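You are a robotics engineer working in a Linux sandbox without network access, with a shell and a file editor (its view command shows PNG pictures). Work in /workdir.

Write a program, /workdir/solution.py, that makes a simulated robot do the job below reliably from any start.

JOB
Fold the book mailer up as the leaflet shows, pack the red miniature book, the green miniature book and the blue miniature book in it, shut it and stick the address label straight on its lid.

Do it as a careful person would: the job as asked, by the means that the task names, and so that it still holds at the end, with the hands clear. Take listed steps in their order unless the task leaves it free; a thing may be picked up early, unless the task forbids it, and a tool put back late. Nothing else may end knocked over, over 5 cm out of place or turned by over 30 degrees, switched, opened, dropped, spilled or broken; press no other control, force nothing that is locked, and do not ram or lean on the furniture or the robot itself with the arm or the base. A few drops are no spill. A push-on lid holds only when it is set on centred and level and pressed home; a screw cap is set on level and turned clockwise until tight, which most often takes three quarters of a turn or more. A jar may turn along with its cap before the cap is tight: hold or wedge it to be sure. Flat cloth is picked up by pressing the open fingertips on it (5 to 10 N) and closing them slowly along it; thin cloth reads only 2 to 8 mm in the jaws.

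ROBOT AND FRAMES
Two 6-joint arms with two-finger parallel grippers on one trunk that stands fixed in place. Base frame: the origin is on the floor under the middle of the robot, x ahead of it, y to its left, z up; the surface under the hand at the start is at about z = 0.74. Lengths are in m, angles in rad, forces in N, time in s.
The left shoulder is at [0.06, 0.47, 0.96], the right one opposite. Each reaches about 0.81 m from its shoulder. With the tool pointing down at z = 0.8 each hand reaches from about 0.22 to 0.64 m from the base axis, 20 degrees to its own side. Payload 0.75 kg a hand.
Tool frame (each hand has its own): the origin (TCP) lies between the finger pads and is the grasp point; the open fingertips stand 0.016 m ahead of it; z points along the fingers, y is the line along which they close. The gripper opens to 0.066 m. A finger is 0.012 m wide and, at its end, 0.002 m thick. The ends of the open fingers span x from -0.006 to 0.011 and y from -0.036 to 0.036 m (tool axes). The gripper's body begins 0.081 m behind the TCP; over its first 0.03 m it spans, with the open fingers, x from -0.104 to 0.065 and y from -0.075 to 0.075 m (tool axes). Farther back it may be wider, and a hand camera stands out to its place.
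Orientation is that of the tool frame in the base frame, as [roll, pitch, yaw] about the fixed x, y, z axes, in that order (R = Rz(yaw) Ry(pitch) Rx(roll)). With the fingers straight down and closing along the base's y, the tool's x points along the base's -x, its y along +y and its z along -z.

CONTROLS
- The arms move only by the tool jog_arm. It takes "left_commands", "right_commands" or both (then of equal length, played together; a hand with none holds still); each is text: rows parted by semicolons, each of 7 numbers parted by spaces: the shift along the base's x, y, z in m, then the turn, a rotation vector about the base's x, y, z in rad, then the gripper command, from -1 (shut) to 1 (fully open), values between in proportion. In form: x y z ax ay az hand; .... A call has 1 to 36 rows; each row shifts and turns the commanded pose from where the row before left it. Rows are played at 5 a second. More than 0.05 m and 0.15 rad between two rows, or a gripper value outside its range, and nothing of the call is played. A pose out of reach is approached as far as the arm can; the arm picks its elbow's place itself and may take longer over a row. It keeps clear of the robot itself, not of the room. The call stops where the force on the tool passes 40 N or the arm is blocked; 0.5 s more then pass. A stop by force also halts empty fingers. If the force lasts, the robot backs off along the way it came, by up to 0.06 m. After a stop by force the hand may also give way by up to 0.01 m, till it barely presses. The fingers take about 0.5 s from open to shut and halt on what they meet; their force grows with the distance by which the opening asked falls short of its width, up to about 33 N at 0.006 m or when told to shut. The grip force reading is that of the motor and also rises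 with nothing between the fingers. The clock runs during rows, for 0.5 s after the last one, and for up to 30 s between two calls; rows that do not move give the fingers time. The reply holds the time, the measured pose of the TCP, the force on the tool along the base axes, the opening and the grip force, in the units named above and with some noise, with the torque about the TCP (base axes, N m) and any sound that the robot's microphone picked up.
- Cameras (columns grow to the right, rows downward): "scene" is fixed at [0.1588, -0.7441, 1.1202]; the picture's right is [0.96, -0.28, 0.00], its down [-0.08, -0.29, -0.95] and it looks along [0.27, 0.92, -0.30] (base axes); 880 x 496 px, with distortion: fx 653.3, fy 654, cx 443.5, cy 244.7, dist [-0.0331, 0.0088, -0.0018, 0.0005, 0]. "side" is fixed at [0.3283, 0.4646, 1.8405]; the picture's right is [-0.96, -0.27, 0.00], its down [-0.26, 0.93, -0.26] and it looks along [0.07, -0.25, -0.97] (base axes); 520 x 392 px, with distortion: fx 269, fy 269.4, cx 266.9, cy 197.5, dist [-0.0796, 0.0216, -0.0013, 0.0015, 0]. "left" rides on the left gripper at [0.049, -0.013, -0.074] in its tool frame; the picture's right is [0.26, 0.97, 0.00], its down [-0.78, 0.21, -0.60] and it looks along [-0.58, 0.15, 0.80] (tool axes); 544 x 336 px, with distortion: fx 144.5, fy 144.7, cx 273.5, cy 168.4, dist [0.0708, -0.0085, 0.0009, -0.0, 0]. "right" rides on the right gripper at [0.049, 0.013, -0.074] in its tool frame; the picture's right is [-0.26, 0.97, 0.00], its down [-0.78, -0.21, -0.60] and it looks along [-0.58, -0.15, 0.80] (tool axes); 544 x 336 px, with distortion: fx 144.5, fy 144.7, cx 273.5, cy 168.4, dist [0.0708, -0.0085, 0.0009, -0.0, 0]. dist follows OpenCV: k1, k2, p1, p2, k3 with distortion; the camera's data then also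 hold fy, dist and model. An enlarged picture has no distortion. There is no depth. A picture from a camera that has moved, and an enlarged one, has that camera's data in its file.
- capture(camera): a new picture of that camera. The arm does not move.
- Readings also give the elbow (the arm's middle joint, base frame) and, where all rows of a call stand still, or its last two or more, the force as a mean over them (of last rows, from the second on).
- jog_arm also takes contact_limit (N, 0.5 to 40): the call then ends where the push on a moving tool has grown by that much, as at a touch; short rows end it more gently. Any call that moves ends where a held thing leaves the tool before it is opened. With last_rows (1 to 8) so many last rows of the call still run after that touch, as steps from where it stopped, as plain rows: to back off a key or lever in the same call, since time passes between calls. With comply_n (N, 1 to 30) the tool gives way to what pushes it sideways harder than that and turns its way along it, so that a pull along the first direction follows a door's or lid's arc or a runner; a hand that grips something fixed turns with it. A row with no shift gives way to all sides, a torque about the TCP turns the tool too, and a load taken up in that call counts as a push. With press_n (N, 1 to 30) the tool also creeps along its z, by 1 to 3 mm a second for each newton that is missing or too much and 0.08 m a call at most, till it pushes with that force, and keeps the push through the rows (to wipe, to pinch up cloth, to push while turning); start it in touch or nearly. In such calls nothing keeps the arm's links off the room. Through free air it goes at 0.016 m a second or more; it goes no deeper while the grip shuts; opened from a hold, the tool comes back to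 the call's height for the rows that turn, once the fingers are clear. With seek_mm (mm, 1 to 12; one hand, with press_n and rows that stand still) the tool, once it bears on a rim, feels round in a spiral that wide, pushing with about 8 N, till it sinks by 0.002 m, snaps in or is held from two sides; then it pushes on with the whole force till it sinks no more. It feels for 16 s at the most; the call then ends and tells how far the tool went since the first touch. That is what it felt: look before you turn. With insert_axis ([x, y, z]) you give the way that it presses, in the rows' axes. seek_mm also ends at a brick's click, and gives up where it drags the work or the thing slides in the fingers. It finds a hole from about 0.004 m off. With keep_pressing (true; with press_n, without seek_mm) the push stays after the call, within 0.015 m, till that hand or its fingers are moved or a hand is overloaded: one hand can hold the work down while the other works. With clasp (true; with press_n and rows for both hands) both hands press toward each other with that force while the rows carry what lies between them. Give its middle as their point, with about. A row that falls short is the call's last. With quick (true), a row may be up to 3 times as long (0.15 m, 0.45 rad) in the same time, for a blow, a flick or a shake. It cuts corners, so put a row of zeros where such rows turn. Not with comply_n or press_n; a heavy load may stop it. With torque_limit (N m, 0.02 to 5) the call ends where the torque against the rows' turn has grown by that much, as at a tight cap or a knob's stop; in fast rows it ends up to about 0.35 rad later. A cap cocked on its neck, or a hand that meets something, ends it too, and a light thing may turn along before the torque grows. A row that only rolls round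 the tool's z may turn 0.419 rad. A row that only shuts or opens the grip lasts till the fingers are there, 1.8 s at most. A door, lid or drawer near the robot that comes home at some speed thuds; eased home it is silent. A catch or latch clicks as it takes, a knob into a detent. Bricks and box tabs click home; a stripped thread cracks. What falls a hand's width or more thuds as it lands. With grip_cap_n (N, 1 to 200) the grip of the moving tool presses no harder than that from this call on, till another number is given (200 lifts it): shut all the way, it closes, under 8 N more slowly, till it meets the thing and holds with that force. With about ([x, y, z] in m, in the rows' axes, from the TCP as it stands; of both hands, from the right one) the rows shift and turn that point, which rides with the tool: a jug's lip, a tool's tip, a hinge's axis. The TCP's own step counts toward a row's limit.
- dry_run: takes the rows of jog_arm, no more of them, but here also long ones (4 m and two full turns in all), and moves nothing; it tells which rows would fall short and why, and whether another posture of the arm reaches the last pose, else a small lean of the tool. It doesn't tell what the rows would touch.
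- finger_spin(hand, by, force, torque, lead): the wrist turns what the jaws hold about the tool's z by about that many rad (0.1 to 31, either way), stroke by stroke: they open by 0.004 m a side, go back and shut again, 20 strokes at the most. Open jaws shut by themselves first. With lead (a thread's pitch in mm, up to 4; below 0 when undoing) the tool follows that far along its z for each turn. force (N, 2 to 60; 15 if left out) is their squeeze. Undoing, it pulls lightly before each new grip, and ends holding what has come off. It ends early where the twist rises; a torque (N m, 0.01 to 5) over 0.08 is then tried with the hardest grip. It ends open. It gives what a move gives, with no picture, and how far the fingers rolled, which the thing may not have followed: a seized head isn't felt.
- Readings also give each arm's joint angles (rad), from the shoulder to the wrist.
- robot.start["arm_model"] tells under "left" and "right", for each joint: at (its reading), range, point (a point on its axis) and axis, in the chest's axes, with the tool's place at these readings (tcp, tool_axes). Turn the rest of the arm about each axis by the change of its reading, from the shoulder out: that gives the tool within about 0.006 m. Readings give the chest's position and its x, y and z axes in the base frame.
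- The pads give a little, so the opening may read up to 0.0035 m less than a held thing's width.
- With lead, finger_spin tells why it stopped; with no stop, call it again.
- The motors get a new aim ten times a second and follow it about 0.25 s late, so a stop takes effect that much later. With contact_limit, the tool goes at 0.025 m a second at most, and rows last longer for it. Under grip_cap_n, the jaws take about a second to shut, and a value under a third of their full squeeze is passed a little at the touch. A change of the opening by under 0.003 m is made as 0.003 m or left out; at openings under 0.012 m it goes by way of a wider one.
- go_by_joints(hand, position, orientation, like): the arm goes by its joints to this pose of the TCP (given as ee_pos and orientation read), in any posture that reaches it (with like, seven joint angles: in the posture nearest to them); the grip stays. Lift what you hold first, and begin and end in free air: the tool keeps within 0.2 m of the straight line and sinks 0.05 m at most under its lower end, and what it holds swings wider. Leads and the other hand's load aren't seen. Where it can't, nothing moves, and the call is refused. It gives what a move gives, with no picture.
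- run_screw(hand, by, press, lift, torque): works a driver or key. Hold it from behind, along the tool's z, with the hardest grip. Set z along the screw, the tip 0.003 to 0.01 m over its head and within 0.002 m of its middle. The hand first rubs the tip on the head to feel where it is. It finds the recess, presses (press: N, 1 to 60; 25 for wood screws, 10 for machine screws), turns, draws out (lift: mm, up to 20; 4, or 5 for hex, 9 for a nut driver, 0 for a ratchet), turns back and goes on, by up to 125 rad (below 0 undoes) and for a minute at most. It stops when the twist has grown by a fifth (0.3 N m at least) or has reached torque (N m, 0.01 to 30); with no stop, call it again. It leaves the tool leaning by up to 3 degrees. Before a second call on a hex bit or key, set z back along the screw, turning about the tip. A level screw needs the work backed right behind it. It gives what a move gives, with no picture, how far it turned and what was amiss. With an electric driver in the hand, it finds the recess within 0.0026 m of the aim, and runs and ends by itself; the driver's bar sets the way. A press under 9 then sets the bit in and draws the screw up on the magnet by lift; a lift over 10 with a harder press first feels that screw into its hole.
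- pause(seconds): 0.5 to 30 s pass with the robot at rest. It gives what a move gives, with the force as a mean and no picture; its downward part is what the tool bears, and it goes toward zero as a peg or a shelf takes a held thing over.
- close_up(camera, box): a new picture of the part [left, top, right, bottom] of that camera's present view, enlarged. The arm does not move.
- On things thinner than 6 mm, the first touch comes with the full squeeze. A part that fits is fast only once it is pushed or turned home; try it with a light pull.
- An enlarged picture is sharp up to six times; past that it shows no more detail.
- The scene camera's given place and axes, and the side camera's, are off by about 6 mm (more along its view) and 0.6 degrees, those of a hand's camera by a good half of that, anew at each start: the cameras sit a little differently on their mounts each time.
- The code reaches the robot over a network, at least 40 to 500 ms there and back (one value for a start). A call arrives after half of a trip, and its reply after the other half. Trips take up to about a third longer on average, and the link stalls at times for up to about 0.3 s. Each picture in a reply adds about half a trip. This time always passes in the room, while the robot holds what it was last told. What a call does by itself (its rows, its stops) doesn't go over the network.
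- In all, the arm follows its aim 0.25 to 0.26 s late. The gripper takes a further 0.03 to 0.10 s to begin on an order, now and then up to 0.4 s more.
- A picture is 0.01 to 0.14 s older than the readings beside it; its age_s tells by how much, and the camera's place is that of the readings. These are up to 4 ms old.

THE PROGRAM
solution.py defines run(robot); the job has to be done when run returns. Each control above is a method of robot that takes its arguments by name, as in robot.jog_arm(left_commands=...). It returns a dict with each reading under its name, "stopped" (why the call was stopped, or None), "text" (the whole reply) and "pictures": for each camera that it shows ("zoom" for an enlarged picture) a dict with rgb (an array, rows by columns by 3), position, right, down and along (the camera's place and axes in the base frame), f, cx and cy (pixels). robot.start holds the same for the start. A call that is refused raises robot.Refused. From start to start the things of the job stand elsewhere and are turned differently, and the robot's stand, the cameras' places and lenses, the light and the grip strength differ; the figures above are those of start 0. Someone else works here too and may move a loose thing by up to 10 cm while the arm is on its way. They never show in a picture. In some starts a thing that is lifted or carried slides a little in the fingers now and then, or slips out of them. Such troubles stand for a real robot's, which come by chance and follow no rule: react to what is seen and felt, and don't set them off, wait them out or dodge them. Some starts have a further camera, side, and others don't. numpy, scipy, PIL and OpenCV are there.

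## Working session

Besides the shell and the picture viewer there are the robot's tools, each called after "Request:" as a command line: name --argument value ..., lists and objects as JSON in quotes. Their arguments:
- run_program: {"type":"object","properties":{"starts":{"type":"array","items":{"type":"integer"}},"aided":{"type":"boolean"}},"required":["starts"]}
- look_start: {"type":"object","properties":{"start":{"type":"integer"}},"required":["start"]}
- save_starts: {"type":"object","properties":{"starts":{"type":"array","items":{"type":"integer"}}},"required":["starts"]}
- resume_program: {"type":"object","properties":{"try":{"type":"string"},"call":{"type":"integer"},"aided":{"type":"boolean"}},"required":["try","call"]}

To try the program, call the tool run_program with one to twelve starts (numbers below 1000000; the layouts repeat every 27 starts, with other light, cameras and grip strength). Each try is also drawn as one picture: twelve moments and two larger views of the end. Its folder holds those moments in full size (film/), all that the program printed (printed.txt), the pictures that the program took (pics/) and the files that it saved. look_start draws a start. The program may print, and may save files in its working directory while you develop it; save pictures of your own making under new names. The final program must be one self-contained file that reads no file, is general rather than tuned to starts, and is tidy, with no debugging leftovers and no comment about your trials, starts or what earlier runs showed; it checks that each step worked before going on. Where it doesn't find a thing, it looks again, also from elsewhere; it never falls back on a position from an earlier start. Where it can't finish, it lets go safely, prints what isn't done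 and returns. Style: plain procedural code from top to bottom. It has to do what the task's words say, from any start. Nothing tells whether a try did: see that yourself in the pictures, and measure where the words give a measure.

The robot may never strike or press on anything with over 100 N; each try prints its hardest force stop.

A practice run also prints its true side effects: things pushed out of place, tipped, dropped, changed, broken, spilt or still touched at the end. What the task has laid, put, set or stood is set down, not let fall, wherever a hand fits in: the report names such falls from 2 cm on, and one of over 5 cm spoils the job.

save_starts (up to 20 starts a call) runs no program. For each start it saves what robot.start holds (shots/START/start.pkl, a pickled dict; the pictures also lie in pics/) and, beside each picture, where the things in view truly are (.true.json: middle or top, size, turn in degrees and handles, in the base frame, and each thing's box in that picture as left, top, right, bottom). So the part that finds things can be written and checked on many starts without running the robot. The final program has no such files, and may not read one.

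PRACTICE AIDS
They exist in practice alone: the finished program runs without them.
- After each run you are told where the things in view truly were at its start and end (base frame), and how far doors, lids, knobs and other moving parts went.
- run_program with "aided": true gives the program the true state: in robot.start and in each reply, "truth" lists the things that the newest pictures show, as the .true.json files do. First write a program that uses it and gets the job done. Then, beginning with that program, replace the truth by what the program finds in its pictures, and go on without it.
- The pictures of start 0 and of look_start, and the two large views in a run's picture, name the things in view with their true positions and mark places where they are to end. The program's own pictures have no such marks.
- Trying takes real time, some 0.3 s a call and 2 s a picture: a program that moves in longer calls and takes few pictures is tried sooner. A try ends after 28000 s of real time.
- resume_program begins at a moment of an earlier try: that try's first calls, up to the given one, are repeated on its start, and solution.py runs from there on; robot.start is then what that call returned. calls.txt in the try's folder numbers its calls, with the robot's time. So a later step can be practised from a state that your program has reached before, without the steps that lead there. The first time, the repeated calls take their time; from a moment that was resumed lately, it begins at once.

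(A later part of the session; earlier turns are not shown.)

```bash
cd /workdir && cat dev/d_way.py dev/e_cam.py
```

```text
# ---------------------------------------------------------------- ways through free air

FINGER_BALLS = np.array([(3.5, 1.5, 13, 5), (3.5, 5, 2, 9), (2, 10, -14, 15), (0, 14, -38, 23), (0, 14, -62, 24)]) * MM
HAND_BALLS = np.array([(0, y, -86, 25) for y in (-58, -29, 0, 29, 58)] + [
    (54, 0, -80, 27), (-55, 0, -115, 33), (-88, 0, -115, 33), (0, 0, -130, 50), (0, 0, -190, 38)]) * MM
ROBOT_STAND = dict(place=np.array([-0.13, 0.0, 0.0]), size=np.array([0.6, 1.6, 0.09]))


def tool_balls(gap):
    """The fingers and the gripper's body as balls in the tool's axes: x, y, z, radius."""
    finger = FINGER_BALLS + [0, gap / 2, 0, 0]
    return np.r_[finger, finger * [1, -1, 1, 1], HAND_BALLS]


def balls(hand, q, gap):
    """The hand with what it holds and the forearm as balls: middles and radii."""
    p, R = true_pose(hand, q)
    joints = chain(hand, q)[2]
    local = np.r_[tool_balls(gap), S['load'][hand]]
    forearm = joints[2] + np.linspace(0, 0.85, 7)[:, None] * (joints[4] - joints[2])
    return np.r_[p + local[:, :3] @ R.T, forearm], np.r_[local[:, 3], [0.032] * 7]


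def to_thing(points, thing):
    """Distances of points from an upright box that stands on the table."""
    x, y, yaw = thing['place']
    d = np.abs((points - [x, y, TABLE]) @ about_z(yaw)) - thing['size'] * [0.5, 0.5, 1]
    return np.linalg.norm(np.maximum(d, 0), axis=-1) + np.minimum(d.max(-1), 0)


def clearances(hand, rows):
    """For each row, how far the arm is from the mailer, the other arm, the table and what stands there."""
    middles, radii = map(np.array, zip(*[balls(hand, q, gap) for q, gap, _ in rows]))
    other, sizes = balls(OTHER[hand], S['aim'].get(OTHER[hand], S['q'][OTHER[hand]]), S['grip'][OTHER[hand]])
    o, B = box_frame()
    card = card_points(S['folds']) @ B.T + o
    gaps = [cKDTree(card).query(middles)[0] - 3 * MM, middles[..., 2] - TABLE, to_thing(middles, ROBOT_STAND) - 10 * MM,
            (np.linalg.norm(middles[..., None, :] - other, axis=-1) - sizes).min(-1) - 5 * MM]
    return (np.min(gaps + [to_thing(middles, thing) for thing in S['things'].values()], 0) - radii).min(1)


def route(hand, p, R, gap=None):
    """Rows to a tool pose: straight if that is clear, else by way of places higher up or farther out."""
    gap = S['grip'][hand] if gap is None else gap
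    q0, q1 = S['aim'][hand], posture(hand, p, R)
    ends = clearances(hand, [(q0, S['grip'][hand], FREE), (q1, gap, FREE)])

    def asides(q):
        P, Q = true_pose(hand, q)
        out = np.array([0, -SIDE[hand], 0.3])
        ways = [(0.0, q)]
        for shift in (0.04 * UP, -0.05 * Q[:, 2], 0.09 * UP, 0.1 * out, 0.15 * UP, 0.1 * out + 0.1 * UP, 0.2 * out,
                      0.18 * out + 0.14 * UP, 0.08 * UP - [0.08, 0, 0]):
            ways.append((np.linalg.norm(shift), true_solve(hand, P + shift, Q, q)))
        return [(length, aside) for length, aside in ways if aside is not None and aside[4] > 0.05]

    def margin(rows, first, last):
        """The least room to spare, where less is asked close to the ends of the way."""
        places = np.array([chain(hand, q)[0] for q, _, _ in rows])
        asked = [15 * MM + 0 * places[:, 0]]
        for q, room, counts in ((q0, ends[0], first), (q1, ends[1], last)):
            asked += [room - 3 * MM + 0.15 * np.linalg.norm(places - chain(hand, q)[0], axis=1)] * counts
        return (clearances(hand, rows) - np.min(asked, 0)).min()

    best = (-np.inf, None)
    for _, a, b in sorted(((da + db, a, b) for da, a in asides(q0) for db, b in asides(q1)), key=lambda way: way[0]):
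        stops = [q0] + [a] * (a is not q0) + [b] * (b is not q1) + [q1]
        rows = [row for start, end in zip(stops, stops[1:]) for row in swing(hand, start, end, gap)]
        room = margin(rows, 1, 1)
        if room > best[0] + 1 * MM:
            best = (room, rows)
        if room >= 0:
            break
    if best[0] < 0:
        print('   tight route', hand, best[0] / MM, ends / MM)
    return best[1]


def go(targets, exact=False):
    """Move the hands one after the other through free air to (place, axes[, opening])."""
    for hand, target in targets.items():
        recover(hand)
        stopped = play({hand: route(hand, *target[:3])})
        if stopped:
            raise Trouble(stopped)
    if exact:
        settle(list(targets))


def move(hand, *poses, **pace):
    """Lead a hand in straight lines through poses."""
    stopped = play({hand: glide(hand, poses, **pace)})
    if stopped:
        raise Trouble(stopped)


def jaws(hand):
    return S['reply'][hand + '_finger_gap'] / MM


def limit_grip(hand, force):
    if S['cap'][hand] != force:
        play({hand: [(S['aim'][hand], S['grip'][hand], S['push'][hand])]}, grip_cap_n=force)
        S['cap'][hand] = force


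def drawn_back(target, by):
    """A pose drawn back along the fingers by so many mm."""
    return target[0] - by * MM * target[1][:, 2], target[1], target[2], FREE


def aimed(hand):
    return (*true_pose(hand, S['aim'][hand]), S['grip'][hand], FREE)


def withdraw(hand, by):
    move(hand, drawn_back(aimed(hand), by), speed=0.12)


def unload(*hands, rise=18):
    """Take the push off the fingertips, then lift them straight up."""
    rows = {}
    for hand in hands:
        p, R, gap, _ = aimed(hand)
        p = np.r_[true_pose(hand, S['q'][hand])[0][:2], p[2]]
        rows[hand] = glide(hand, [(p + height * MM * UP, R, gap, FREE) for height in (0, 4, rise)], 0.1)
    play(rows)


def let_go(hand, gap=36, by=60):
    """Take the push off, open the fingers and draw them back."""
    p, R, grip, _ = aimed(hand)
    move(hand, (p, R, grip, FREE), *[(p, R, gap * MM, FREE)] * 3)
    S['pinch'].pop(hand, None)
    withdraw(hand, by)


# ---------------------------------------------------------------- poses on the mailer
# Steps are written for the right hand, in mm from the middle of the base, and mirrored for the left.


def own_side(hand, place=None):
    """The mailer's origin on the table and its axes, mirrored so that u points to this hand's side."""
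    o, B = box_frame(place)
    return o - HALF * UP, B * [SIDE[hand], 1, 1]


def pose(hand, point, axes, gap=0.0, finger=0, push=(0, 0, 0), place=None):
    """Tool pose with the fingertips (or one of them) at a point (u, v, height) on the hand's own side."""
    o, B = own_side(hand, place)
    R = B @ axes
    return (o + B @ np.array(point, float) * MM - R @ (TIP + [0, finger * gap * MM / 2, 0]), R * [1, SIDE[hand], 1],
            gap * MM, B @ np.array(push, float))


def tip_of(hand, target, finger=0):
    o, B = own_side(hand)
    return B.T @ (target[0] + target[1] @ (TIP + [0, SIDE[hand] * finger * target[2] / 2, 0]) - o) / MM


def tip(hand, finger=0):
    """Where the fingertips (or one of them) are: u, v and height in mm, on the hand's own side."""
    return tip_of(hand, (*true_pose(hand, S['q'][hand]), S['grip'][hand]), finger)


def lower_finger(axes):
    return -np.sign(axes[2, 1])


def swung(name, angle, point):
    """Where a point (u, v, height in mm) of the flat blank gets to as one crease folds, and the turn."""
    panel = PANELS[name]
    r, pivot = turn(panel['axis'] * np.radians(angle)), (panel['pivot'] + HALF * UP) / MM
    return pivot + r @ (np.array(point, float) - pivot), r


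def facing(along, closing):
    """Tool axes with the fingers along one direction and closing as nearly as possible along another."""
    z = unit(along)
    x = unit(cross(np.asarray(closing, float), z))
    return np.array([x, cross(z, x), z]).T


def follow(hand, path, start, end, finger=0, speed=0.05, within=1.0, stray=None):
    """Lead a fingertip along path(angle) until it has truly come to the end; False if it does not."""
    goal = tip_of(hand, path(end), finger)
    tangent = tip_of(hand, path(end + 0.5), finger) - tip_of(hand, path(end - 0.5), finger)
    aim = end
    for _ in range(5):
        move(hand, *[path(a) for a in np.linspace(start, aim, 2 + int(abs(aim - start) / 6))[1:]], speed=speed)
        miss = goal - tip(hand, finger)
        lag = miss @ tangent / (tangent @ tangent)
        if stray is not None and miss @ stray < -1:
            return False
        if lag < within:
            return True
        start, aim = aim, min(aim + 1.3 * lag, end + 35)
    return lag < 3 * within


# ---------------------------------------------------------------- cameras

CARD_WARMER = 0.11


def pixels(pic, c):
    """Pixels of points given in the camera's axes."""
    x = c[..., :2] / np.maximum(c[..., 2:], 1e-3)
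    if 'dist' in pic:
        k1, k2, p1, p2, _ = pic['dist']
        a, b = x[..., 0], x[..., 1]
        r2 = np.minimum(a * a + b * b, 5)
        k = 1 + k1 * r2 + k2 * r2 * r2
        x = np.stack([a * k + 2 * p1 * a * b + p2 * (r2 + 2 * a * a), b * k + p1 * (r2 + 2 * b * b) + 2 * p2 * a * b], -1)
    return x * [pic['f'], pic.get('fy', pic['f'])] + [pic['cx'], pic['cy']]


def rays(pic, xy):
    """Directions, in the camera's axes, of the rays through pixels."""
    lens = np.array([[pic['f'], 0, pic['cx']], [0, pic.get('fy', pic['f']), pic['cy']], [0, 0, 1]])
    x = cv2.undistortPoints(xy.reshape(-1, 1, 2).astype('f8'), lens, np.array(pic.get('dist', [0] * 5), float))[:, 0]
    return unit(np.c_[x, np.ones(len(x))])


def given_pose(pic):
    U, _, V = np.linalg.svd(np.array([pic['right'], pic['down'], pic['along']]).T)
    return np.array(pic['position'], float), U @ V


def camera_pose(pic, cal=None):
    """Where the camera truly was, by the calibration."""
    name = pic['camera']
    cal = S['cal'][name] if cal is None else cal
    if name not in HANDS:
        p, R = given_pose(pic)
        return p + cal[:3], turn(cal[3:]) @ R
    p, R = true_pose(name, pic['q'][name], cal)
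    offset, axes = S['mount'][name]
    return p + R @ (offset + cal[12:15]), R @ turn(cal[15:18]) @ axes


def sample(image, xy, outside=0.0):
    return map_coordinates(image, [xy[..., 1], xy[..., 0]], order=1, mode='constant', cval=outside)


def sample_at(pic, image, points, outside=0.0):
    """The image's values where the points appear in it."""
    p, R = camera_pose(pic)
    c = (points - p) @ R
    return np.where(c[..., 2] > 0.35 * np.linalg.norm(c, axis=-1), sample(image, pixels(pic, c), outside), outside)


def colours(pic, blur=0.7):
    """Brightness, and how much redder and how much less blue than the bare table each pixel is."""
    red, green, blue = cv2.split(cv2.GaussianBlur(pic['rgb'].astype('f4'), (0, 0), blur))
    warm, yellow = S['tint'].get(pic['camera'], (0, 0))
    return np.maximum(red, np.maximum(green, blue)), (red - green) / (red + green + 10) - warm, (green - blue) / (green + blue + 10) - yellow


def card_or_table(pic):
    """For each pixel: 1 for card, -1 for the table, 0 where it is too dark or too colourful to tell."""
    bright, warm, yellow = colours(pic, 1.0)
    sure = np.clip((bright - 30) / 25, 0, 1) * np.clip((0.22 - yellow) / 0.05, 0, 1) * np.clip((0.2 - np.abs(warm - 0.05)) / 0.04, 0, 1)
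    return np.clip((warm - CARD_WARMER / 2) / 0.03, -1, 1) * sure


def arm_depth(pic):
    """For each pixel, the distance to the arms, where they are in view."""
    height, width = pic['rgb'].shape[:2]
    grid = np.stack(np.meshgrid(np.arange(1.5, width, 4), np.arange(1.5, height, 4)), -1)
    p, R = camera_pose(pic)
    middles, radii = [], []
    for hand in HANDS:
        count = 2 * len(FINGER_BALLS) if hand == pic['camera'] else None
        for column, values in zip((middles, radii), balls(hand, pic['q'][hand], pic['gap'][hand])):
            column.extend(values[:count])
    c, radii = (np.array(middles) - p) @ R, np.array(radii) * 1.1
    along = rays(pic, grid) @ c.T
    depth = np.where(((c * c).sum(1) - along ** 2 < radii ** 2) & (along > 0), along, 9).min(1).reshape(grid.shape[:2])
    return cv2.resize(cv2.erode(depth.astype('f4'), np.ones((3, 3))), (width, height), interpolation=cv2.INTER_NEAREST)


def note_arms(pic, name):
    """Note in a picture which camera took it and how the arms stood."""
    pic.update(camera=name, q=dict(S['q']), gap={hand: S['reply'][hand + '_finger_gap'] for hand in HANDS})
    if name in HANDS:
        p, R = given_pose(pic)
        offset, axes = S['mount'][name]
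        q = solve(name, p - R @ axes.T @ offset, R @ axes.T, S['q'][name])
        pic['q'][name] = S['q'][name] if q is None else q
    return pic


def start_cameras(start):
    """Note how the cameras are mounted, and the colour that the table has in each."""
    S.update(mount={}, tint={}, lens={})
    table = np.stack(np.meshgrid(np.arange(0.3, 0.62, 0.005), np.arange(-0.45, 0.62, 0.005), TABLE), -1)
    for name, pic in start['pictures'].items():
        if name in HANDS:
            p, R = given_pose(pic)
            P, Q = S['read'][name]
            S['mount'][name] = (Q.T @ (p - P), Q.T @ R)
        else:
            S['cal'][name] = np.zeros(6)
        S['lens'][name] = dict(note_arms(pic, name))
        bright, warm, yellow = [sample_at(pic, image, table) for image in colours(pic, 1.5)]
        lit = bright > 50
        greener = lit & (warm <= np.percentile(warm[lit], 60))
        S['tint'][name] = np.array([np.median(warm[greener]), np.median(yellow[greener])], 'f4')


def look(name, points=None):
    """A new picture; enlarged round the points where they take up little of the camera's view."""
    if points is not None:
        lens = dict(S['lens'][name], q=S['q'])
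        p, R = camera_pose(lens)
        xy = pixels(lens, (points - p) @ R)
        size = np.array(lens['rgb'].shape[1::-1])
        low, high = np.clip(xy.min(0), 0, size), np.clip(xy.max(0), 0, size)
        half = max(((high - low) / size).max(), 0.25) * size / 2
        if half[0] < 0.33 * size[0]:
            middle = np.clip((low + high) / 2, half, size - half)
            box = [int(x) for x in (*(middle - half), *(middle + half))]
            return note_arms(S['robot'].close_up(camera=name, box=box)['pictures']['zoom'], name)
    return note_arms(S['robot'].capture(camera=name)['pictures'][name], name)


def find_shape(views, outlines, z, low, high, cell, yaws):
    """Where between two corners flat outlines at a height best match views (picture, likeness): place and score."""
    radius = int(max(np.linalg.norm(outline, axis=1).max() for outline in outlines) / cell) + 6
    x, y = np.meshgrid(*[np.arange(a - radius * cell, b + (radius + 1) * cell, cell) for a, b in zip(low, high)])
    total = sum(sample_at(pic, likeness, np.dstack([x, y, np.full_like(x, z)])) for pic, likeness in views).astype('f4')
    best = (-np.inf, None)
    for yaw in yaws:
        shape = np.zeros((2 * radius + 1,) * 2, 'u1')
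        for outline in outlines:
            corners = outline @ about_z(yaw)[:2, :2].T / cell + radius
            cv2.fillPoly(shape, [np.round(corners * 16).astype('i4')], 1, shift=4)
        template = (2.0 * shape - cv2.dilate(shape, np.ones((11, 11)))) / shape.sum()
        _, score, _, at = cv2.minMaxLoc(cv2.matchTemplate(total, template.astype('f4'), cv2.TM_CCORR))
        if score > best[0]:
            best = (score, np.array([x[0, at[0] + radius], y[at[1] + radius, 0], yaw]))
    return best[1], best[0]


def edge_profile(image, x, across, span):
    """The image's values along lines across an edge, in half-pixel steps."""
    steps = np.arange(-span, span + 0.1, 0.5)
    return sample(image, x[:, None] + steps[:, None] * across[:, None], np.nan)


def strongest(strength, span):
    """For each line of edge strengths: where the peak lies, in pixels from the middle, and its height."""
    rows, i = np.arange(len(strength)), strength[:, 1:-1].argmax(1) + 1
    a, b, c = strength[rows, i - 1], strength[rows, i], strength[rows, i + 1]
    return (i + np.clip(0.5 * (a - c) / (a - 2 * b + c - 1e-6), -1, 1)) / 2 - span, b


def outline_drop(pic, x, across, span):
    """How sharply card gives way to table along lines across an edge."""
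    redness = edge_profile(pic['redness'], x, across, span + 0.5)
    card = edge_profile(pic['card'], x, across, span + 3)
    return np.nan_to_num((redness[:, :-2] - redness[:, 2:]) * (card[:, :-12] > 0.2) * (card[:, 12:] < -0.2))


def mark_card(pic):
    red, green, blue = cv2.split(cv2.GaussianBlur(pic['rgb'].astype('f4'), (0, 0), 0.7))
    pic.update(card=card_or_table(pic), redness=red - 0.4 * (green + blue), light=np.log(red + green + blue + 40))
```

```bash
cd /workdir && cat dev/f_cal.py dev/g_find.py dev/h_things.py dev/i_place.py
```

```text
# ---------------------------------------------------------------- calibrating on the flat blank

ARM_SPREAD = np.r_[np.radians([0.6, 0.5, 0.6, 2.5, 2.0, 2.0]), [4 * MM] * 3, np.radians([0.25, 0.25, 0.4]),
                   [4 * MM] * 3, np.radians([0.3] * 3)]
FIXED_SPREAD = np.r_[[8 * MM] * 3, np.radians([0.6] * 3)]


def guess_blank(pics):
    """Place and turn of the flat blank, by matching its silhouette on the table."""
    views = [(pic, card_or_table(pic)) for pic in pics]
    outlines = [panel['outline'] for panel in PANELS.values()]
    return find_shape(views, outlines, TABLE + 2 * HALF, (0.15, -0.25), (0.55, 0.35), 5 * MM, np.radians(np.arange(-180, 180, 3)))[0]


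def sight_blank(pic, reach):
    """The camera's pose over the flat blank from its outline, searched for so many degrees round."""
    o, B = box_frame()
    p, R = camera_pose(pic)
    p, R = B.T @ (p - o), B.T @ R
    points, normals = EDGE[EDGE_BEYOND < 0] + HALF * UP, EDGE_OUT[EDGE_BEYOND < 0]
    mark_card(pic)
    pairs = np.stack([points - 8 * MM * normals, points + 8 * MM * normals])[:, ::2] - p
    grid = np.radians(np.arange(-reach, reach + 0.1, 1.5))
    swings = Rotation.from_rotvec(np.stack(np.meshgrid(grid, grid, grid), -1).reshape(-1, 3)).as_matrix()
    c = pairs[:, None] @ (swings @ R)
    values = sample(cv2.GaussianBlur(pic['card'], (0, 0), pic['f'] / 100), pixels(pic, c)) * (c[..., 2] > 0.02)
    R = swings[(values[0] - values[1]).sum(1).argmax()] @ R
    moved = np.zeros(6)
    prior = np.diag([1 / 0.01 ** 2] * 3 + [1 / 0.03 ** 2] * 3)
    for span in (12, 10, 8, 7, 5, 4, 3, 3):
        c = (points - p) @ R
        x = pixels(pic, c)
        across = unit(pixels(pic, c + cross(normals, UP) @ R * MM) - x + 1e-9)[:, ::-1] * [-1, 1]
        across *= np.sign(((pixels(pic, c + normals @ R * MM) - x) * across).sum(1))[:, None]
        miss, drop = strongest(outline_drop(pic, x, across, span), span)
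        good = (drop > 3) & (c[:, 2] > 0.02) & (c[:, 2] > 0.4 * np.linalg.norm(c, axis=1))
        J = np.stack([((pixels(pic, (points - p - e[:3]) @ (turn(e[3:]) @ R)) - x) * across).sum(1) / 1e-5
                      for e in np.eye(6) * 1e-5], 1)
        step = np.zeros(6)
        for scale in (1, 0.7, 0.5, 0.35, 0.25, 0.2, 0.2):
            w = good / (1 + ((miss - J @ step) / (span * scale)) ** 2) ** 2
            step = np.linalg.solve((J.T * w) @ J + prior * span / 3, (J.T * w) @ miss - prior @ moved * span / 3)
        moved += step
        p, R = p + step[:3], turn(step[3:]) @ R
    return dict(pic=pic, p=p, R=R, info=(J.T * w) @ J, used=int((w > 0.3).sum()))


def calibrate(sights):
    """Adjust the arms', the cameras' and the blank's places to all sights; returns each sight's misfit."""
    names = list(S['cal'])
    spread = np.concatenate([ARM_SPREAD if n in HANDS else FIXED_SPREAD for n in names])
    cuts = np.cumsum([len(S['cal'][n]) for n in names])[:-1]
    floor = np.diag([0.4 * MM] * 3 + [np.radians(0.08)] * 3) ** 2
    weights = [np.linalg.cholesky(np.linalg.inv(np.linalg.inv(s['info'] + np.eye(6)) + floor)).T for s in sights]

    def misfits(x):
        cal = dict(zip(names, np.split(x[3:] * spread, cuts)))
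        o, B = box_frame(x[:3] * 0.01)
        out = []
        for sight, weight in zip(sights, weights):
            p, R = camera_pose(sight['pic'], cal[sight['pic']['camera']])
            out.append(weight @ np.r_[sight['p'] - B.T @ (p - o), turn_of(sight['R'] @ R.T @ B)])
        return np.array(out)

    def residuals(x):
        m = misfits(x)
        size = np.linalg.norm(m, axis=1, keepdims=True) + 1e-9
        return np.r_[(m * np.sqrt(np.log1p((size / 5) ** 2)) * 5 / size).ravel(), x[3:]]

    x = np.r_[S['box'] / 0.01, np.concatenate([S['cal'][n] for n in names]) / spread]
    x = least_squares(lambda x: np.r_[misfits(x).ravel(), x[3:]], x, method='lm', xtol=1e-4, max_nfev=400).x
    if np.linalg.norm(misfits(x), axis=1).max() > 5:
        x = least_squares(residuals, x, method='lm', xtol=1e-4, max_nfev=1500).x
    S['box'] = x[:3] * 0.01
    S['cal'].update(zip(names, np.split(x[3:] * spread, cuts)))
    return np.linalg.norm(misfits(x), axis=1)


def learn_tint(pic):
    """Set the camera's colour cast by the blank's own colour."""
    o, B = box_frame()
    bright, warm, _ = [sample_at(pic, image, card_points({}) @ B.T + o) for image in colours(pic)]
    S['tint'][pic['camera']] += np.array([np.median(warm[bright > 60]) - CARD_WARMER, 0])


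def survey_pose(hand, x, y, z, azimuth, lean, roll):
    """A tool pose over the blank, given for the right hand and mirrored for the left."""
    s = SIDE[hand]
    return np.array([x, y * s + np.clip(S['box'][1], -0.04, 0.04), z]), pointing(azimuth * s, lean, roll * s), OPEN


def survey():
    """Find the flat blank and calibrate the arms and cameras on it; begin again if it is moved meanwhile."""
    pics = list(S['robot'].start['pictures'].values())
    for _ in range(4):
        S['box'] = guess_blank(pics)
        for hand in HANDS:
            jump(hand, posture(hand, *survey_pose(hand, 0.33, -0.22, 0.96, 40, 5, 0)[:2]))
        pics = [look(name) for name in S['lens']]
        S['box'] = guess_blank(pics)
        sights = [sight_blank(pic, 7.5) for pic in pics]
        calibrate(sights)
        for view in [(0.30, -0.15, 0.88, 90, 30, 0), (0.42, -0.16, 0.86, 120, 25, 60), (0.44, -0.14, 0.88, 80, 5, -70),
                     (0.33, -0.12, 0.87, 0, 25, -50), (0.30, -0.16, 0.85, 50, 0, 10)]:
            go({hand: survey_pose(hand, *view) for hand in HANDS})
            pics = [look(hand) for hand in HANDS]
            sights += [sight_blank(pic, 3) for pic in pics]
            misfit = calibrate(sights)
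        S['sights'] = sights  # DEV
        print([s['used'] for s in sights], misfit.round(1))  # DEV
        if sum(s['used'] < 40 or m > 4 for s, m in zip(sights, misfit) if s['pic']['camera'] in HANDS) < 2:
            for pic in pics:
                learn_tint(pic)
            return
        S['cal'] = {name: 0 * cal for name, cal in S['cal'].items()}
    raise Trouble('the flat mailer was not found')


# ---------------------------------------------------------------- finding the mailer, however it is folded

NAMES = list(PANELS)
FOLD_RANGE = {'base': (0, 60), 'back': (0, 120), 'front': (0, 120), 'lid': (-20, 96), 'tuck': (-20, 130)}


def make_view(pic):
    """A picture made ready for fitting the mailer to it."""
    mark_card(pic)
    height, width = pic['card'].shape
    p, R = camera_pose(pic)
    xy = np.stack(np.meshgrid(np.arange(3, width, 7), np.arange(3, height, 7)), -1).reshape(-1, 2)
    depth = arm_depth(pic)
    grain = 2 * MM * pic['f'] / max(np.linalg.norm(box_frame()[0] - p), 0.2)
    slopes = [cv2.Sobel(image, cv2.CV_32F, *order) / 8 for image in (pic['light'] / 0.05, pic['card'] / 0.3) for order in ((1, 0), (0, 1))]
    tensor = [cv2.GaussianBlur(slopes[a] * slopes[b] + slopes[a + 2] * slopes[b + 2], (0, 0), max(grain, 1.2)) for a, b in ((0, 0), (0, 1), (1, 1))]
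    return dict(pic=pic, p=p, R=R, depth=depth, grain=max(grain, 1.5), tensor=tensor, rays=rays(pic, xy),
                card=pic['card'][xy[:, 1], xy[:, 0]], arms=depth[xy[:, 1], xy[:, 0]])


def placed_frames(place, folds):
    """The panels' rotations and shifts in the base frame."""
    o, B = box_frame(place)
    R, t = map(np.array, zip(*panel_frames(folds).values()))
    return B @ R, t @ B.T + o


def cast(frames, origin, directions):
    """For each ray, the distance to the first panel that it meets (9 for none), and that panel."""
    R, t = frames
    start, d = np.einsum('kji,kj->ki', R, origin - t), directions @ R
    reach = -start[:, None, 2] / (d[..., 2] + 1e-12)
    cells = np.clip((start[:, None, :2] + reach[..., None] * d[..., :2]) / MM + 300.5, 0, 600).astype(int)
    reach = np.where((CHART[cells[..., 1], cells[..., 0]] == np.arange(len(R))[:, None]) & (reach > 0), reach, 9)
    return reach.min(0), reach.argmin(0)


def seen_edges(view, frames):
    """The panels' edges that the camera would see: points, panels, pixels, normals, and which lie against the room."""
    pic, p, R = view['pic'], view['p'], view['R']
    axes = frames[0][EDGE_PANEL]
    points, out = (axes @ EDGE[..., None])[..., 0] + frames[1][EDGE_PANEL], (axes @ EDGE_OUT[..., None])[..., 0]
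    distance = np.linalg.norm(points - p, axis=1)
    ray, face = (points - p) / distance[:, None], axes[..., 2]
    aside = unit(cross(cross(out, face), ray))
    aside *= np.sign((aside * out).sum(1))[:, None]
    x = pixels(pic, ray @ R)
    keep = np.flatnonzero((np.abs((ray * face).sum(1)) > 0.12) & (ray @ R[:, 2] > 0.4) & (distance > 0.03)
                          & (sample(view['depth'], x) > distance))
    points, ray, aside, face, distance = points[keep], ray[keep], aside[keep], face[keep], distance[keep]
    inside = cast(frames, p, unit(points - MM * aside - p))[0]
    outside, beyond = cast(frames, p, unit(points + 3.5 * MM * aside - p))
    outline = outside == 9
    apart = (outside > distance + 8 * MM) & (EDGE_BEYOND[keep] < 0) & (beyond != EDGE_PANEL[keep])
    seen = (inside > distance - 7 * MM) & (outline | apart)
    points = points + outline[:, None] * HALF * face * np.sign((face * aside).sum(1))[:, None]
    c = (points[seen] - p) @ R
    x = pixels(pic, c)
    across = unit(pixels(pic, c + cross(aside, ray)[seen] @ R * MM) - x + 1e-9)[:, ::-1] * [-1, 1]
    across *= np.sign(((pixels(pic, c + aside[seen] @ R * MM) - x) * across).sum(1))[:, None]
    return points[seen], EDGE_PANEL[keep][seen], x, across, outline[seen]


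def likeness(views, place, folds, edges=True):
    """How well the mailer so placed and folded covers card and no table, with its edges on those of the pictures."""
    frames, score = placed_frames(place, folds), 0.0
    for view in views:
        covered = cast(frames, view['p'], view['rays'] @ view['R'].T)[0] < view['arms']
        card = view['card'][covered]
        score += np.minimum(card, 0.6 * card).sum() * 49 / (2 * view['grain']) ** 2
        if edges:
            _, _, x, across, _ = seen_edges(view, frames)
            a, b, c = [sample(image, x, np.nan) for image in view['tensor']]
            strength = a * across[:, 0] ** 2 + 2 * b * across[:, 0] * across[:, 1] + c * across[:, 1] ** 2
            score += np.nansum(2 * strength / (strength + a + c - strength + 0.5) - 0.8)
    return score


def shift_search(views, place, folds, steps):
    """Shift and turn the mailer while that makes it match the pictures better; place and score."""
    best = likeness(views, place, folds, False)
    for step in steps:
        moves = [sign * step * MM * np.array(way) for way in ((1, 0, 0), (0, 1, 0), (0, 0, 8)) for sign in (1, -1)]
        for _ in range(8):
            scores = [likeness(views, place + m, folds, False) for m in moves]
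            if max(scores) <= best + 1:
                break
            best, place = max(scores), place + moves[np.argmax(scores)]
    return place, best


def fold_search(views, place, folds, name):
    """The folds with one crease set to the angle that matches the pictures best."""
    tries = [{**folds, name: angle} for angle in np.r_[folds.get(name, 0.0), np.arange(*FOLD_RANGE.get(name, (-24, 125)), 4.0)]]
    if name.endswith('outer'):
        top, inner = name.replace('outer', 'top'), name.replace('outer', 'inner')
        tries += [{**folds, name: a, top: b, inner: c} for a, b, c in [(0, 0, 0), (90, 90, 90)] + [
            (a, b, c) for a in range(35, 80, 10) for b, c in ((10, 0), (35, 0), (40, 25), (50, 45))]]
    return max(tries, key=lambda trial: likeness(views, place, trial) + 3 * (trial is tries[0]))


def edge_fit(views, place, folds, loose, spans):
    """Draw the mailer's edges onto those of the pictures: place, folds, and how much of its outline was found there."""
    spread = np.r_[0.02, 0.02, 0.15, [np.radians(15 if name in loose else 0.01 if name == 'base' else 3) for name in NAMES],
                   ([0.7 * MM] * 3 + [np.radians(0.2)] * 3) * len(views)]
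    start = np.r_[place, np.radians([folds.get(name, 0.0) for name in NAMES]), np.zeros(6 * len(views))]
    x, count = start.copy(), 3 + len(NAMES)
    for span in spans:
        frames = placed_frames(x[:3], dict(zip(NAMES, np.degrees(x[3:count]))))
        hinges = (frames[0] @ np.array([panel['axis'] for panel in PANELS.values()])[..., None])[..., 0]
        pivots = (frames[0] @ np.array([panel['pivot'] for panel in PANELS.values()])[..., None])[..., 0] + frames[1]
        parts = []
        for k, view in enumerate(views):
            own = slice(count + 6 * k, count + 6 * k + 6)
            pic, p, R = view['pic'], view['p'] + x[own][:3], turn(x[own][3:]) @ view['R']
            points, panels, xy, across, outline = seen_edges({**view, 'p': p, 'R': R}, frames)
            reach = int(np.ceil(span * view['grain'] / 2))
            light = edge_profile(pic['light'], xy, across, reach + 0.5)
            card = edge_profile(pic['card'], xy, across, reach + 3)
            step = np.nan_to_num(np.abs(light[:, 2:] - light[:, :-2]) * 100 * (np.minimum(card[:, 12:], card[:, :-12]) > -0.3))
            near = np.exp(-0.5 * np.linspace(-1, 1, step.shape[1]) ** 2)
            miss, strength = strongest(np.where(outline[:, None], outline_drop(pic, xy, across, reach), step) * near, reach)
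            told = outline & (np.abs(card[:, [2 * reach, 2 * reach + 12]]).min(1) > 0.3)
            slope = np.stack([((pixels(pic, (points + e - p) @ R) - xy) * across).sum(1) / 1e-5 for e in np.eye(3) * 1e-5], 1)
            J = np.zeros((len(points), len(x)))
            J[:, :2], J[:, 2] = slope[:, :2], cross(points - [*x[:2], 0], slope)[:, 2]
            J[:, 3:count] = (cross(points[:, None] - pivots, slope[:, None]) * hinges).sum(2) * CARRIES[:, panels].T
            J[:, own] = -np.c_[slope, cross(points - p, slope)]
            scale = np.maximum(np.linalg.norm(slope, axis=1) * MM, 0.7)
            parts.append((J / scale[:, None], miss / scale, (strength > 2) * np.where(outline, 0.5, 0.15), told))
        J, miss, weight, told = map(np.concatenate, zip(*parts))
        step = np.zeros(len(x))
        for part in (1, 0.7, 0.5, 0.4, 0.3):
            w = weight / (1 + ((miss - J @ step) / max(span * part, 1.5)) ** 2) ** 2
            step = np.linalg.solve((J.T * w) @ J + np.diag(spread ** -2), (J.T * w) @ miss - (x - start) / spread ** 2)
        x += step
    found = int((told & (w > 0.12)).sum())
    return x[:3], dict(zip(NAMES, np.degrees(x[3:count]))), found, found / max(told.sum(), 1)


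def fit_mailer(views, place, folds, loose):
    """Place and folds that match the pictures, starting from a guess; also how many outline points agree, and their share."""
    place = shift_search(views, place, folds, (12, 6, 3))[0]
    if loose:
        place = edge_fit(views, place, folds, (), (10, 6, 4))[0]
    for _ in range(2):
        before = folds
        for name in loose:
            folds = fold_search(views, place, folds, name)
        if all(abs(folds[name] - before.get(name, 0)) < 10 for name in loose):
            break
        place = edge_fit(views, shift_search(views, place, folds, (6, 3))[0], folds, (), (8, 5))[0]
    return edge_fit(views, place, folds, loose, (10, 7, 5, 4, 3))


# ---------------------------------------------------------------- finding the books and the label

BOOK = np.array([54.0, 78.0, 16.0])
LABEL = np.array([60.0, 80.0])
BOARD_HEIGHT, FEEDER_HEIGHT = 12 * MM, 75 * MM
COLOURS = ('red', 'green', 'blue')
CORNERS = np.array([(1, 1), (-1, 1), (-1, -1), (1, -1)]) / 2


def of_colour(pic, colour):
    """For each pixel: 1 where it has a book's colour or the label's white, -1 where not, 0 where that cannot be told."""
    bright, warm, yellow = colours(pic)
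    if colour == 'white':
        grey = cv2.GaussianBlur(pic['rgb'].min(2).astype('f4'), (0, 0), 0.7)
        table = np.percentile(grey[(np.abs(warm) < 0.025) & (np.abs(yellow) < 0.03) & (bright > 40)], 70)
        level = np.minimum((grey / table - 1.4) / 0.3, (0.03 - yellow) / 0.04)
    else:
        level = {'red': warm - 0.33, 'green': np.minimum(-0.17 - warm, yellow + 0.15), 'blue': -0.25 - yellow}[colour] / 0.12
    level = cv2.morphologyEx(np.clip(level, -1, 1).astype('f4'), cv2.MORPH_CLOSE, np.ones((5, 5)))
    return level * (arm_depth(pic) > 1) * (bright > 16)


def refine_rectangle(views, size, place, z):
    """Fit a level rectangle closely to views (picture, likeness): its place, and the share of its edge that was seen."""
    corners = CORNERS * size * MM
    edge = np.concatenate([a + np.linspace(0.08, 0.92, 16)[:, None] * (b - a) for a, b in zip(corners, np.roll(corners, -1, 0))])
    out = np.repeat([(0, 1), (-1, 0), (0, -1), (1, 0)], 16, 0)
    distance = np.linalg.norm(np.r_[place[:2], z] - camera_pose(views[0][0])[0])
    steps = np.array([MM, MM, 0.025])

    def contrast(x, width, images):
        halo, (x, y, yaw) = 4 * MM * np.tanh(x[3] / 4), place + x[:3] * steps
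        points = np.stack([edge + (halo - width) * out, edge + (halo + width) * out]) @ about_z(yaw)[:, :2].T + [x, y, z]
        return sum(np.subtract(*sample_at(pic, image, points)) for pic, image in images) / 2

    x = np.zeros(4)
    for width in (4 * MM, 2 * MM):
        blurred = [(pic, cv2.GaussianBlur(image, (0, 0), 0.7 * width * pic['f'] / distance)) for pic, image in views]
        x = minimize(lambda x: -contrast(x, width, blurred).mean(), x, method='Nelder-Mead',
                     options=dict(initial_simplex=x + np.eye(5, 4) * width / MM, xatol=0.05, fatol=1e-4)).x
    return place + x[:3] * steps, np.mean(contrast(x, 5 * MM, views) > 0.4)


def find_rectangle(pics, colour, size, z, middle, reach):
    """Place (x, y, turn) of a level rectangle of a colour within reach of a point, or None."""
    views = [(pic, of_colour(pic, colour)) for pic in pics]
    place, score = find_shape(views, [CORNERS * size * MM], z, np.subtract(middle, reach), np.add(middle, reach), 3 * MM,
                              np.radians(np.arange(-180, 0, 5)))
    place, share = refine_rectangle(views, size, place, z)
    return place if score > 0.6 and share > 0.4 else None


# ---------------------------------------------------------------- keeping track of the mailer and making room for a step

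PLACES = np.stack(np.meshgrid(np.arange(0.29, 0.445, 0.01), np.arange(-0.12, 0.245, 0.01),
                              np.radians(np.arange(-125, -54, 5))), -1).reshape(-1, 3)
AMPLE = 18 * MM
SLIDING = pointing(160, 15)


def fold(name):
    return S['folds'].get(name, 0.0)


def expect(folds):
    S['folds'] = {**S['folds'], **folds}


def distance(a, b):
    """How far the mailer's parts travel between two places."""
    return np.linalg.norm((a - b)[..., :2], axis=-1) + 0.13 * np.abs((a - b)[..., 2])


def locate(*loose):
    """Look at the mailer with the hands' cameras; the named creases may stand anywhere. Returns how far it has moved."""
    o, B = box_frame()
    around = (np.r_[card_points(S['folds']), card_points({}) * 0.6] * 1.15) @ B.T + o
    pics = [look(hand, around) for hand in HANDS]
    before = S['box']
    S['box'], S['folds'] = estimate(pics, loose)
    return distance(before, S['box'])


def confirm(*loose):
    """Look again just before touching the mailer."""
    if locate(*loose) > 20 * MM:
        raise Trouble('the mailer has been moved')


def parked(hand, place=None):
    return pose(hand, (200, -20, 170), pointing(180, 35, 0), 66, place=place)


def park(*hands):
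    """Wait beside the mailer, looking at it, out of the other hand's way."""
    for hand in hands:
        if hand in S['pinch']:
            let_go(hand)
        if np.linalg.norm(parked(hand)[0] - aimed(hand)[0]) > 25 * MM or S['grip'][hand] < OPEN / 2:
            go({hand: parked(hand)})


def ease(hand, p, R):
    """How far tool poses lie within the arm's reach and the wrist's range, as a length."""
    wrist = p - 0.2 * R[..., 2] - S['model'][hand]['point'][1]
    span = np.linalg.norm(wrist, axis=-1)
    rise = np.arcsin(wrist[..., 2] / span) + np.arccos(np.clip((0.306 ** 2 + span ** 2 - 0.3 ** 2) / (0.612 * span), -1, 1))
    forearm = unit(wrist - 0.306 * (np.cos(rise)[..., None] * unit(wrist * [1, 1, 0]) + np.sin(rise)[..., None] * UP))
    bend = np.degrees(np.arccos((forearm * R[..., 2]).sum(-1)))
    twist = np.degrees(np.arccos(np.clip((unit(cross(forearm, R[..., 2])) * R[..., 1]).sum(-1), -1, 1)))
    return np.min([0.59 - span, (np.degrees(rise) - 10.7) * 4 * MM, (bend - 12) * 2 * MM, (172 - twist) * 2 * MM], 0)


def at_places(points, places):
    """Points given in the mailer's axes, for each place of the mailer."""
    B = Rotation.from_euler('z', places[:, 2:]).as_matrix()
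    return points @ B.transpose(0, 2, 1) + np.c_[places[:, :2], np.full(len(places), TABLE + HALF)][:, None]


def thinned(points, cell):
    return points[np.unique((points / cell).round(), axis=0, return_index=True)[1]]


def hands_room(stances, places):
    """For each place of the mailer, the least room that the hands have in the stances (hand, pose) on it."""
    o, B = box_frame()
    room, low = np.full(len(places), np.inf), []
    for hand, (p, R, gap, _) in stances:
        frame = at_places(np.r_[[p - o], p - o + R.T] @ B, places)
        room = np.minimum(room, ease(hand, frame[:, 0], (frame[:, 1:] - frame[:, :1]).transpose(0, 2, 1)))
        low += [[*(p - o + R @ ball[:3]) @ B, ball[3]] for ball in tool_balls(gap)]
    low = thinned(np.array([ball for ball in low if ball[2] - ball[3] < 0.11]), 12 * MM)
    within = room > -AMPLE
    middles = at_places(low[:, :3], places[within])
    gaps = [to_thing(middles, ROBOT_STAND) - 12 * MM] + [to_thing(middles, thing) for thing in S['things'].values()]
    room[within] = np.minimum(room[within], (np.min(gaps, 0) - low[:, 3]).min(1))
    return room


def card_room(places):
    """For each place of the mailer, its distance from the other things."""
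    frames = panel_frames(S['folds']).values()
    edges = np.concatenate([EDGE[EDGE_PANEL == k] @ R.T + t for k, (R, t) in enumerate(frames)])
    points = at_places(thinned(edges[edges[:, 2] < 0.1], 20 * MM), places)
    return np.min([to_thing(points, thing).min(1) for thing in [ROBOT_STAND, *S['things'].values()]], 0)


def on_front(hand, u, height=34, force=0, gap=0, v=-51.5, place=None):
    """The pose that pinches the front wall."""
    return pose(hand, (u, v, height), facing(pointing(180, 25)[:, 2], (0, 1, 0)), gap, push=(0, 0, -force), place=place)


def pinch_stances(hand, u):
    return [(hand, on_front(hand, u, 85, 0, 44)), (hand, on_front(hand, u, gap=44))]


def steady_front(hand, u):
    """Pinch the front wall upright and press the mailer onto the table with it."""
    if S['pinch'].get(hand) == u:
        return
    park(OTHER[hand])
    if hand in S['pinch']:
        let_go(hand)

    def over(height):
        return on_front(hand, u, height, 0, 44, swung('front', fold('front'), (0, -114, 0))[0][1])

    go({hand: over(90)}, True)
    confirm('front')
    move(hand, over(85), over(55), on_front(hand, u, gap=44), speed=0.08)
    move(hand, *[on_front(hand, u, gap=gap) for gap in (25, 8, 0, 0, 0)], on_front(hand, u, force=10))
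    if jaws(hand) < 1.2:
        raise Trouble('the front wall is not between the fingers')
    S['pinch'][hand] = u
    expect({'front': 90})


def carry(hand, u, target):
    """Draw the mailer to another place by its pinched front wall."""
    start, idle = S['box'], OTHER[hand]
    steady_front(hand, u)
    go({idle: parked(idle, max(start, target, key=lambda place: -SIDE[idle] * place[1]))})
    move(hand, *[on_front(hand, u, 37, place=start + part * (target - start)) for part in np.linspace(0, 1, 6)],
         on_front(hand, u, place=target), on_front(hand, u, force=10, place=target), speed=0.08)
    S['box'] = target
    park(idle)


def on_flap(hand, height, force=0, place=None):
    return pose(hand, (85, 0, height + 62) if fold('lid') > 70 else (135, 0, height), SLIDING, push=(0, 0, -force), place=place)


def slide(target):
    """Slide the mailer over the table with a fingertip on either side flap, or on either end of the shut lid."""
    def together(*stages):
        if play({hand: glide(hand, [on_flap(hand, *stage) for stage in stages]) for hand in HANDS}):
            raise Trouble('the mailer does not slide')

    go({hand: on_flap(hand, 20 + fold('base')) for hand in HANDS}, True)
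    confirm()
    start = S['box']
    far = distance(start, target)
    together((20, 0), (5, 0), (3.5, 6))
    together(*[(3.5, 6, start + part * (target - start)) for part in np.linspace(0, 1 + 6 * MM / max(far, 0.02), 2 + int(far / 0.007))[1:]])
    S['box'] = target
    expect({'base': 0})
    unload(*HANDS, rise=30)


def best_place(stances, moving):
    """The place with most room for the stances that is near, square and free to go to: its merit, room and the place."""
    places = np.r_[[S['box']], PLACES[PLACES[:, 0] > S['nearest']]]
    room = hands_room(stances, places)
    room[1:] = np.minimum(room[1:], hands_room(moving, places[1:]) + AMPLE / 2)
    chosen = np.r_[0, 1 + np.argsort(-room[1:])[:2500]]
    places, clear = places[chosen], card_room(places[chosen])
    room = np.minimum(room[chosen], clear)
    merit = np.minimum(room, AMPLE) - 0.025 * distance(places, S['box']) - 0.015 * np.abs(places[:, 2] + np.pi / 2)
    merit[0] += 7 * MM
    for k in np.argsort(-merit):
        if card_room(places[0] + np.linspace(0, 1, 8)[:, None] * (places[k] - places[0])).min() >= min(clear[0], 8 * MM) - MM:
            return merit[k], room[k], places[k] if k else None


def bring(stances, hands, u=52):
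    """Move the mailer to where one of the hands has room for a step with stances(hand); returns that hand."""
    for _ in range(4):
        plans = []
        for hand in hands:
            movers = [OTHER[hand], hand] if fold('front') > 60 and fold('lid') < 70 else [None]
            movers.sort(key=lambda mover: mover and hands_room(pinch_stances(mover, u), S['box'][None])[0] < 0)
            moving = pinch_stances(movers[0], u) if movers[0] else [(each, on_flap(each, 4)) for each in HANDS]
            plans.append((*best_place(stances(hand), moving), hand, movers[0]))
        _, room, target, hand, mover = max(plans, key=lambda plan: plan[0])
        print('   plan', stances.__name__, hand, '%.0f' % (room / MM), None if target is None else (target * [1000, 1000, 57.3]).round())  # DEV
        if target is None:
            break
        carry(mover, u, target) if mover else slide(target)
        locate('base')
    return hand
```

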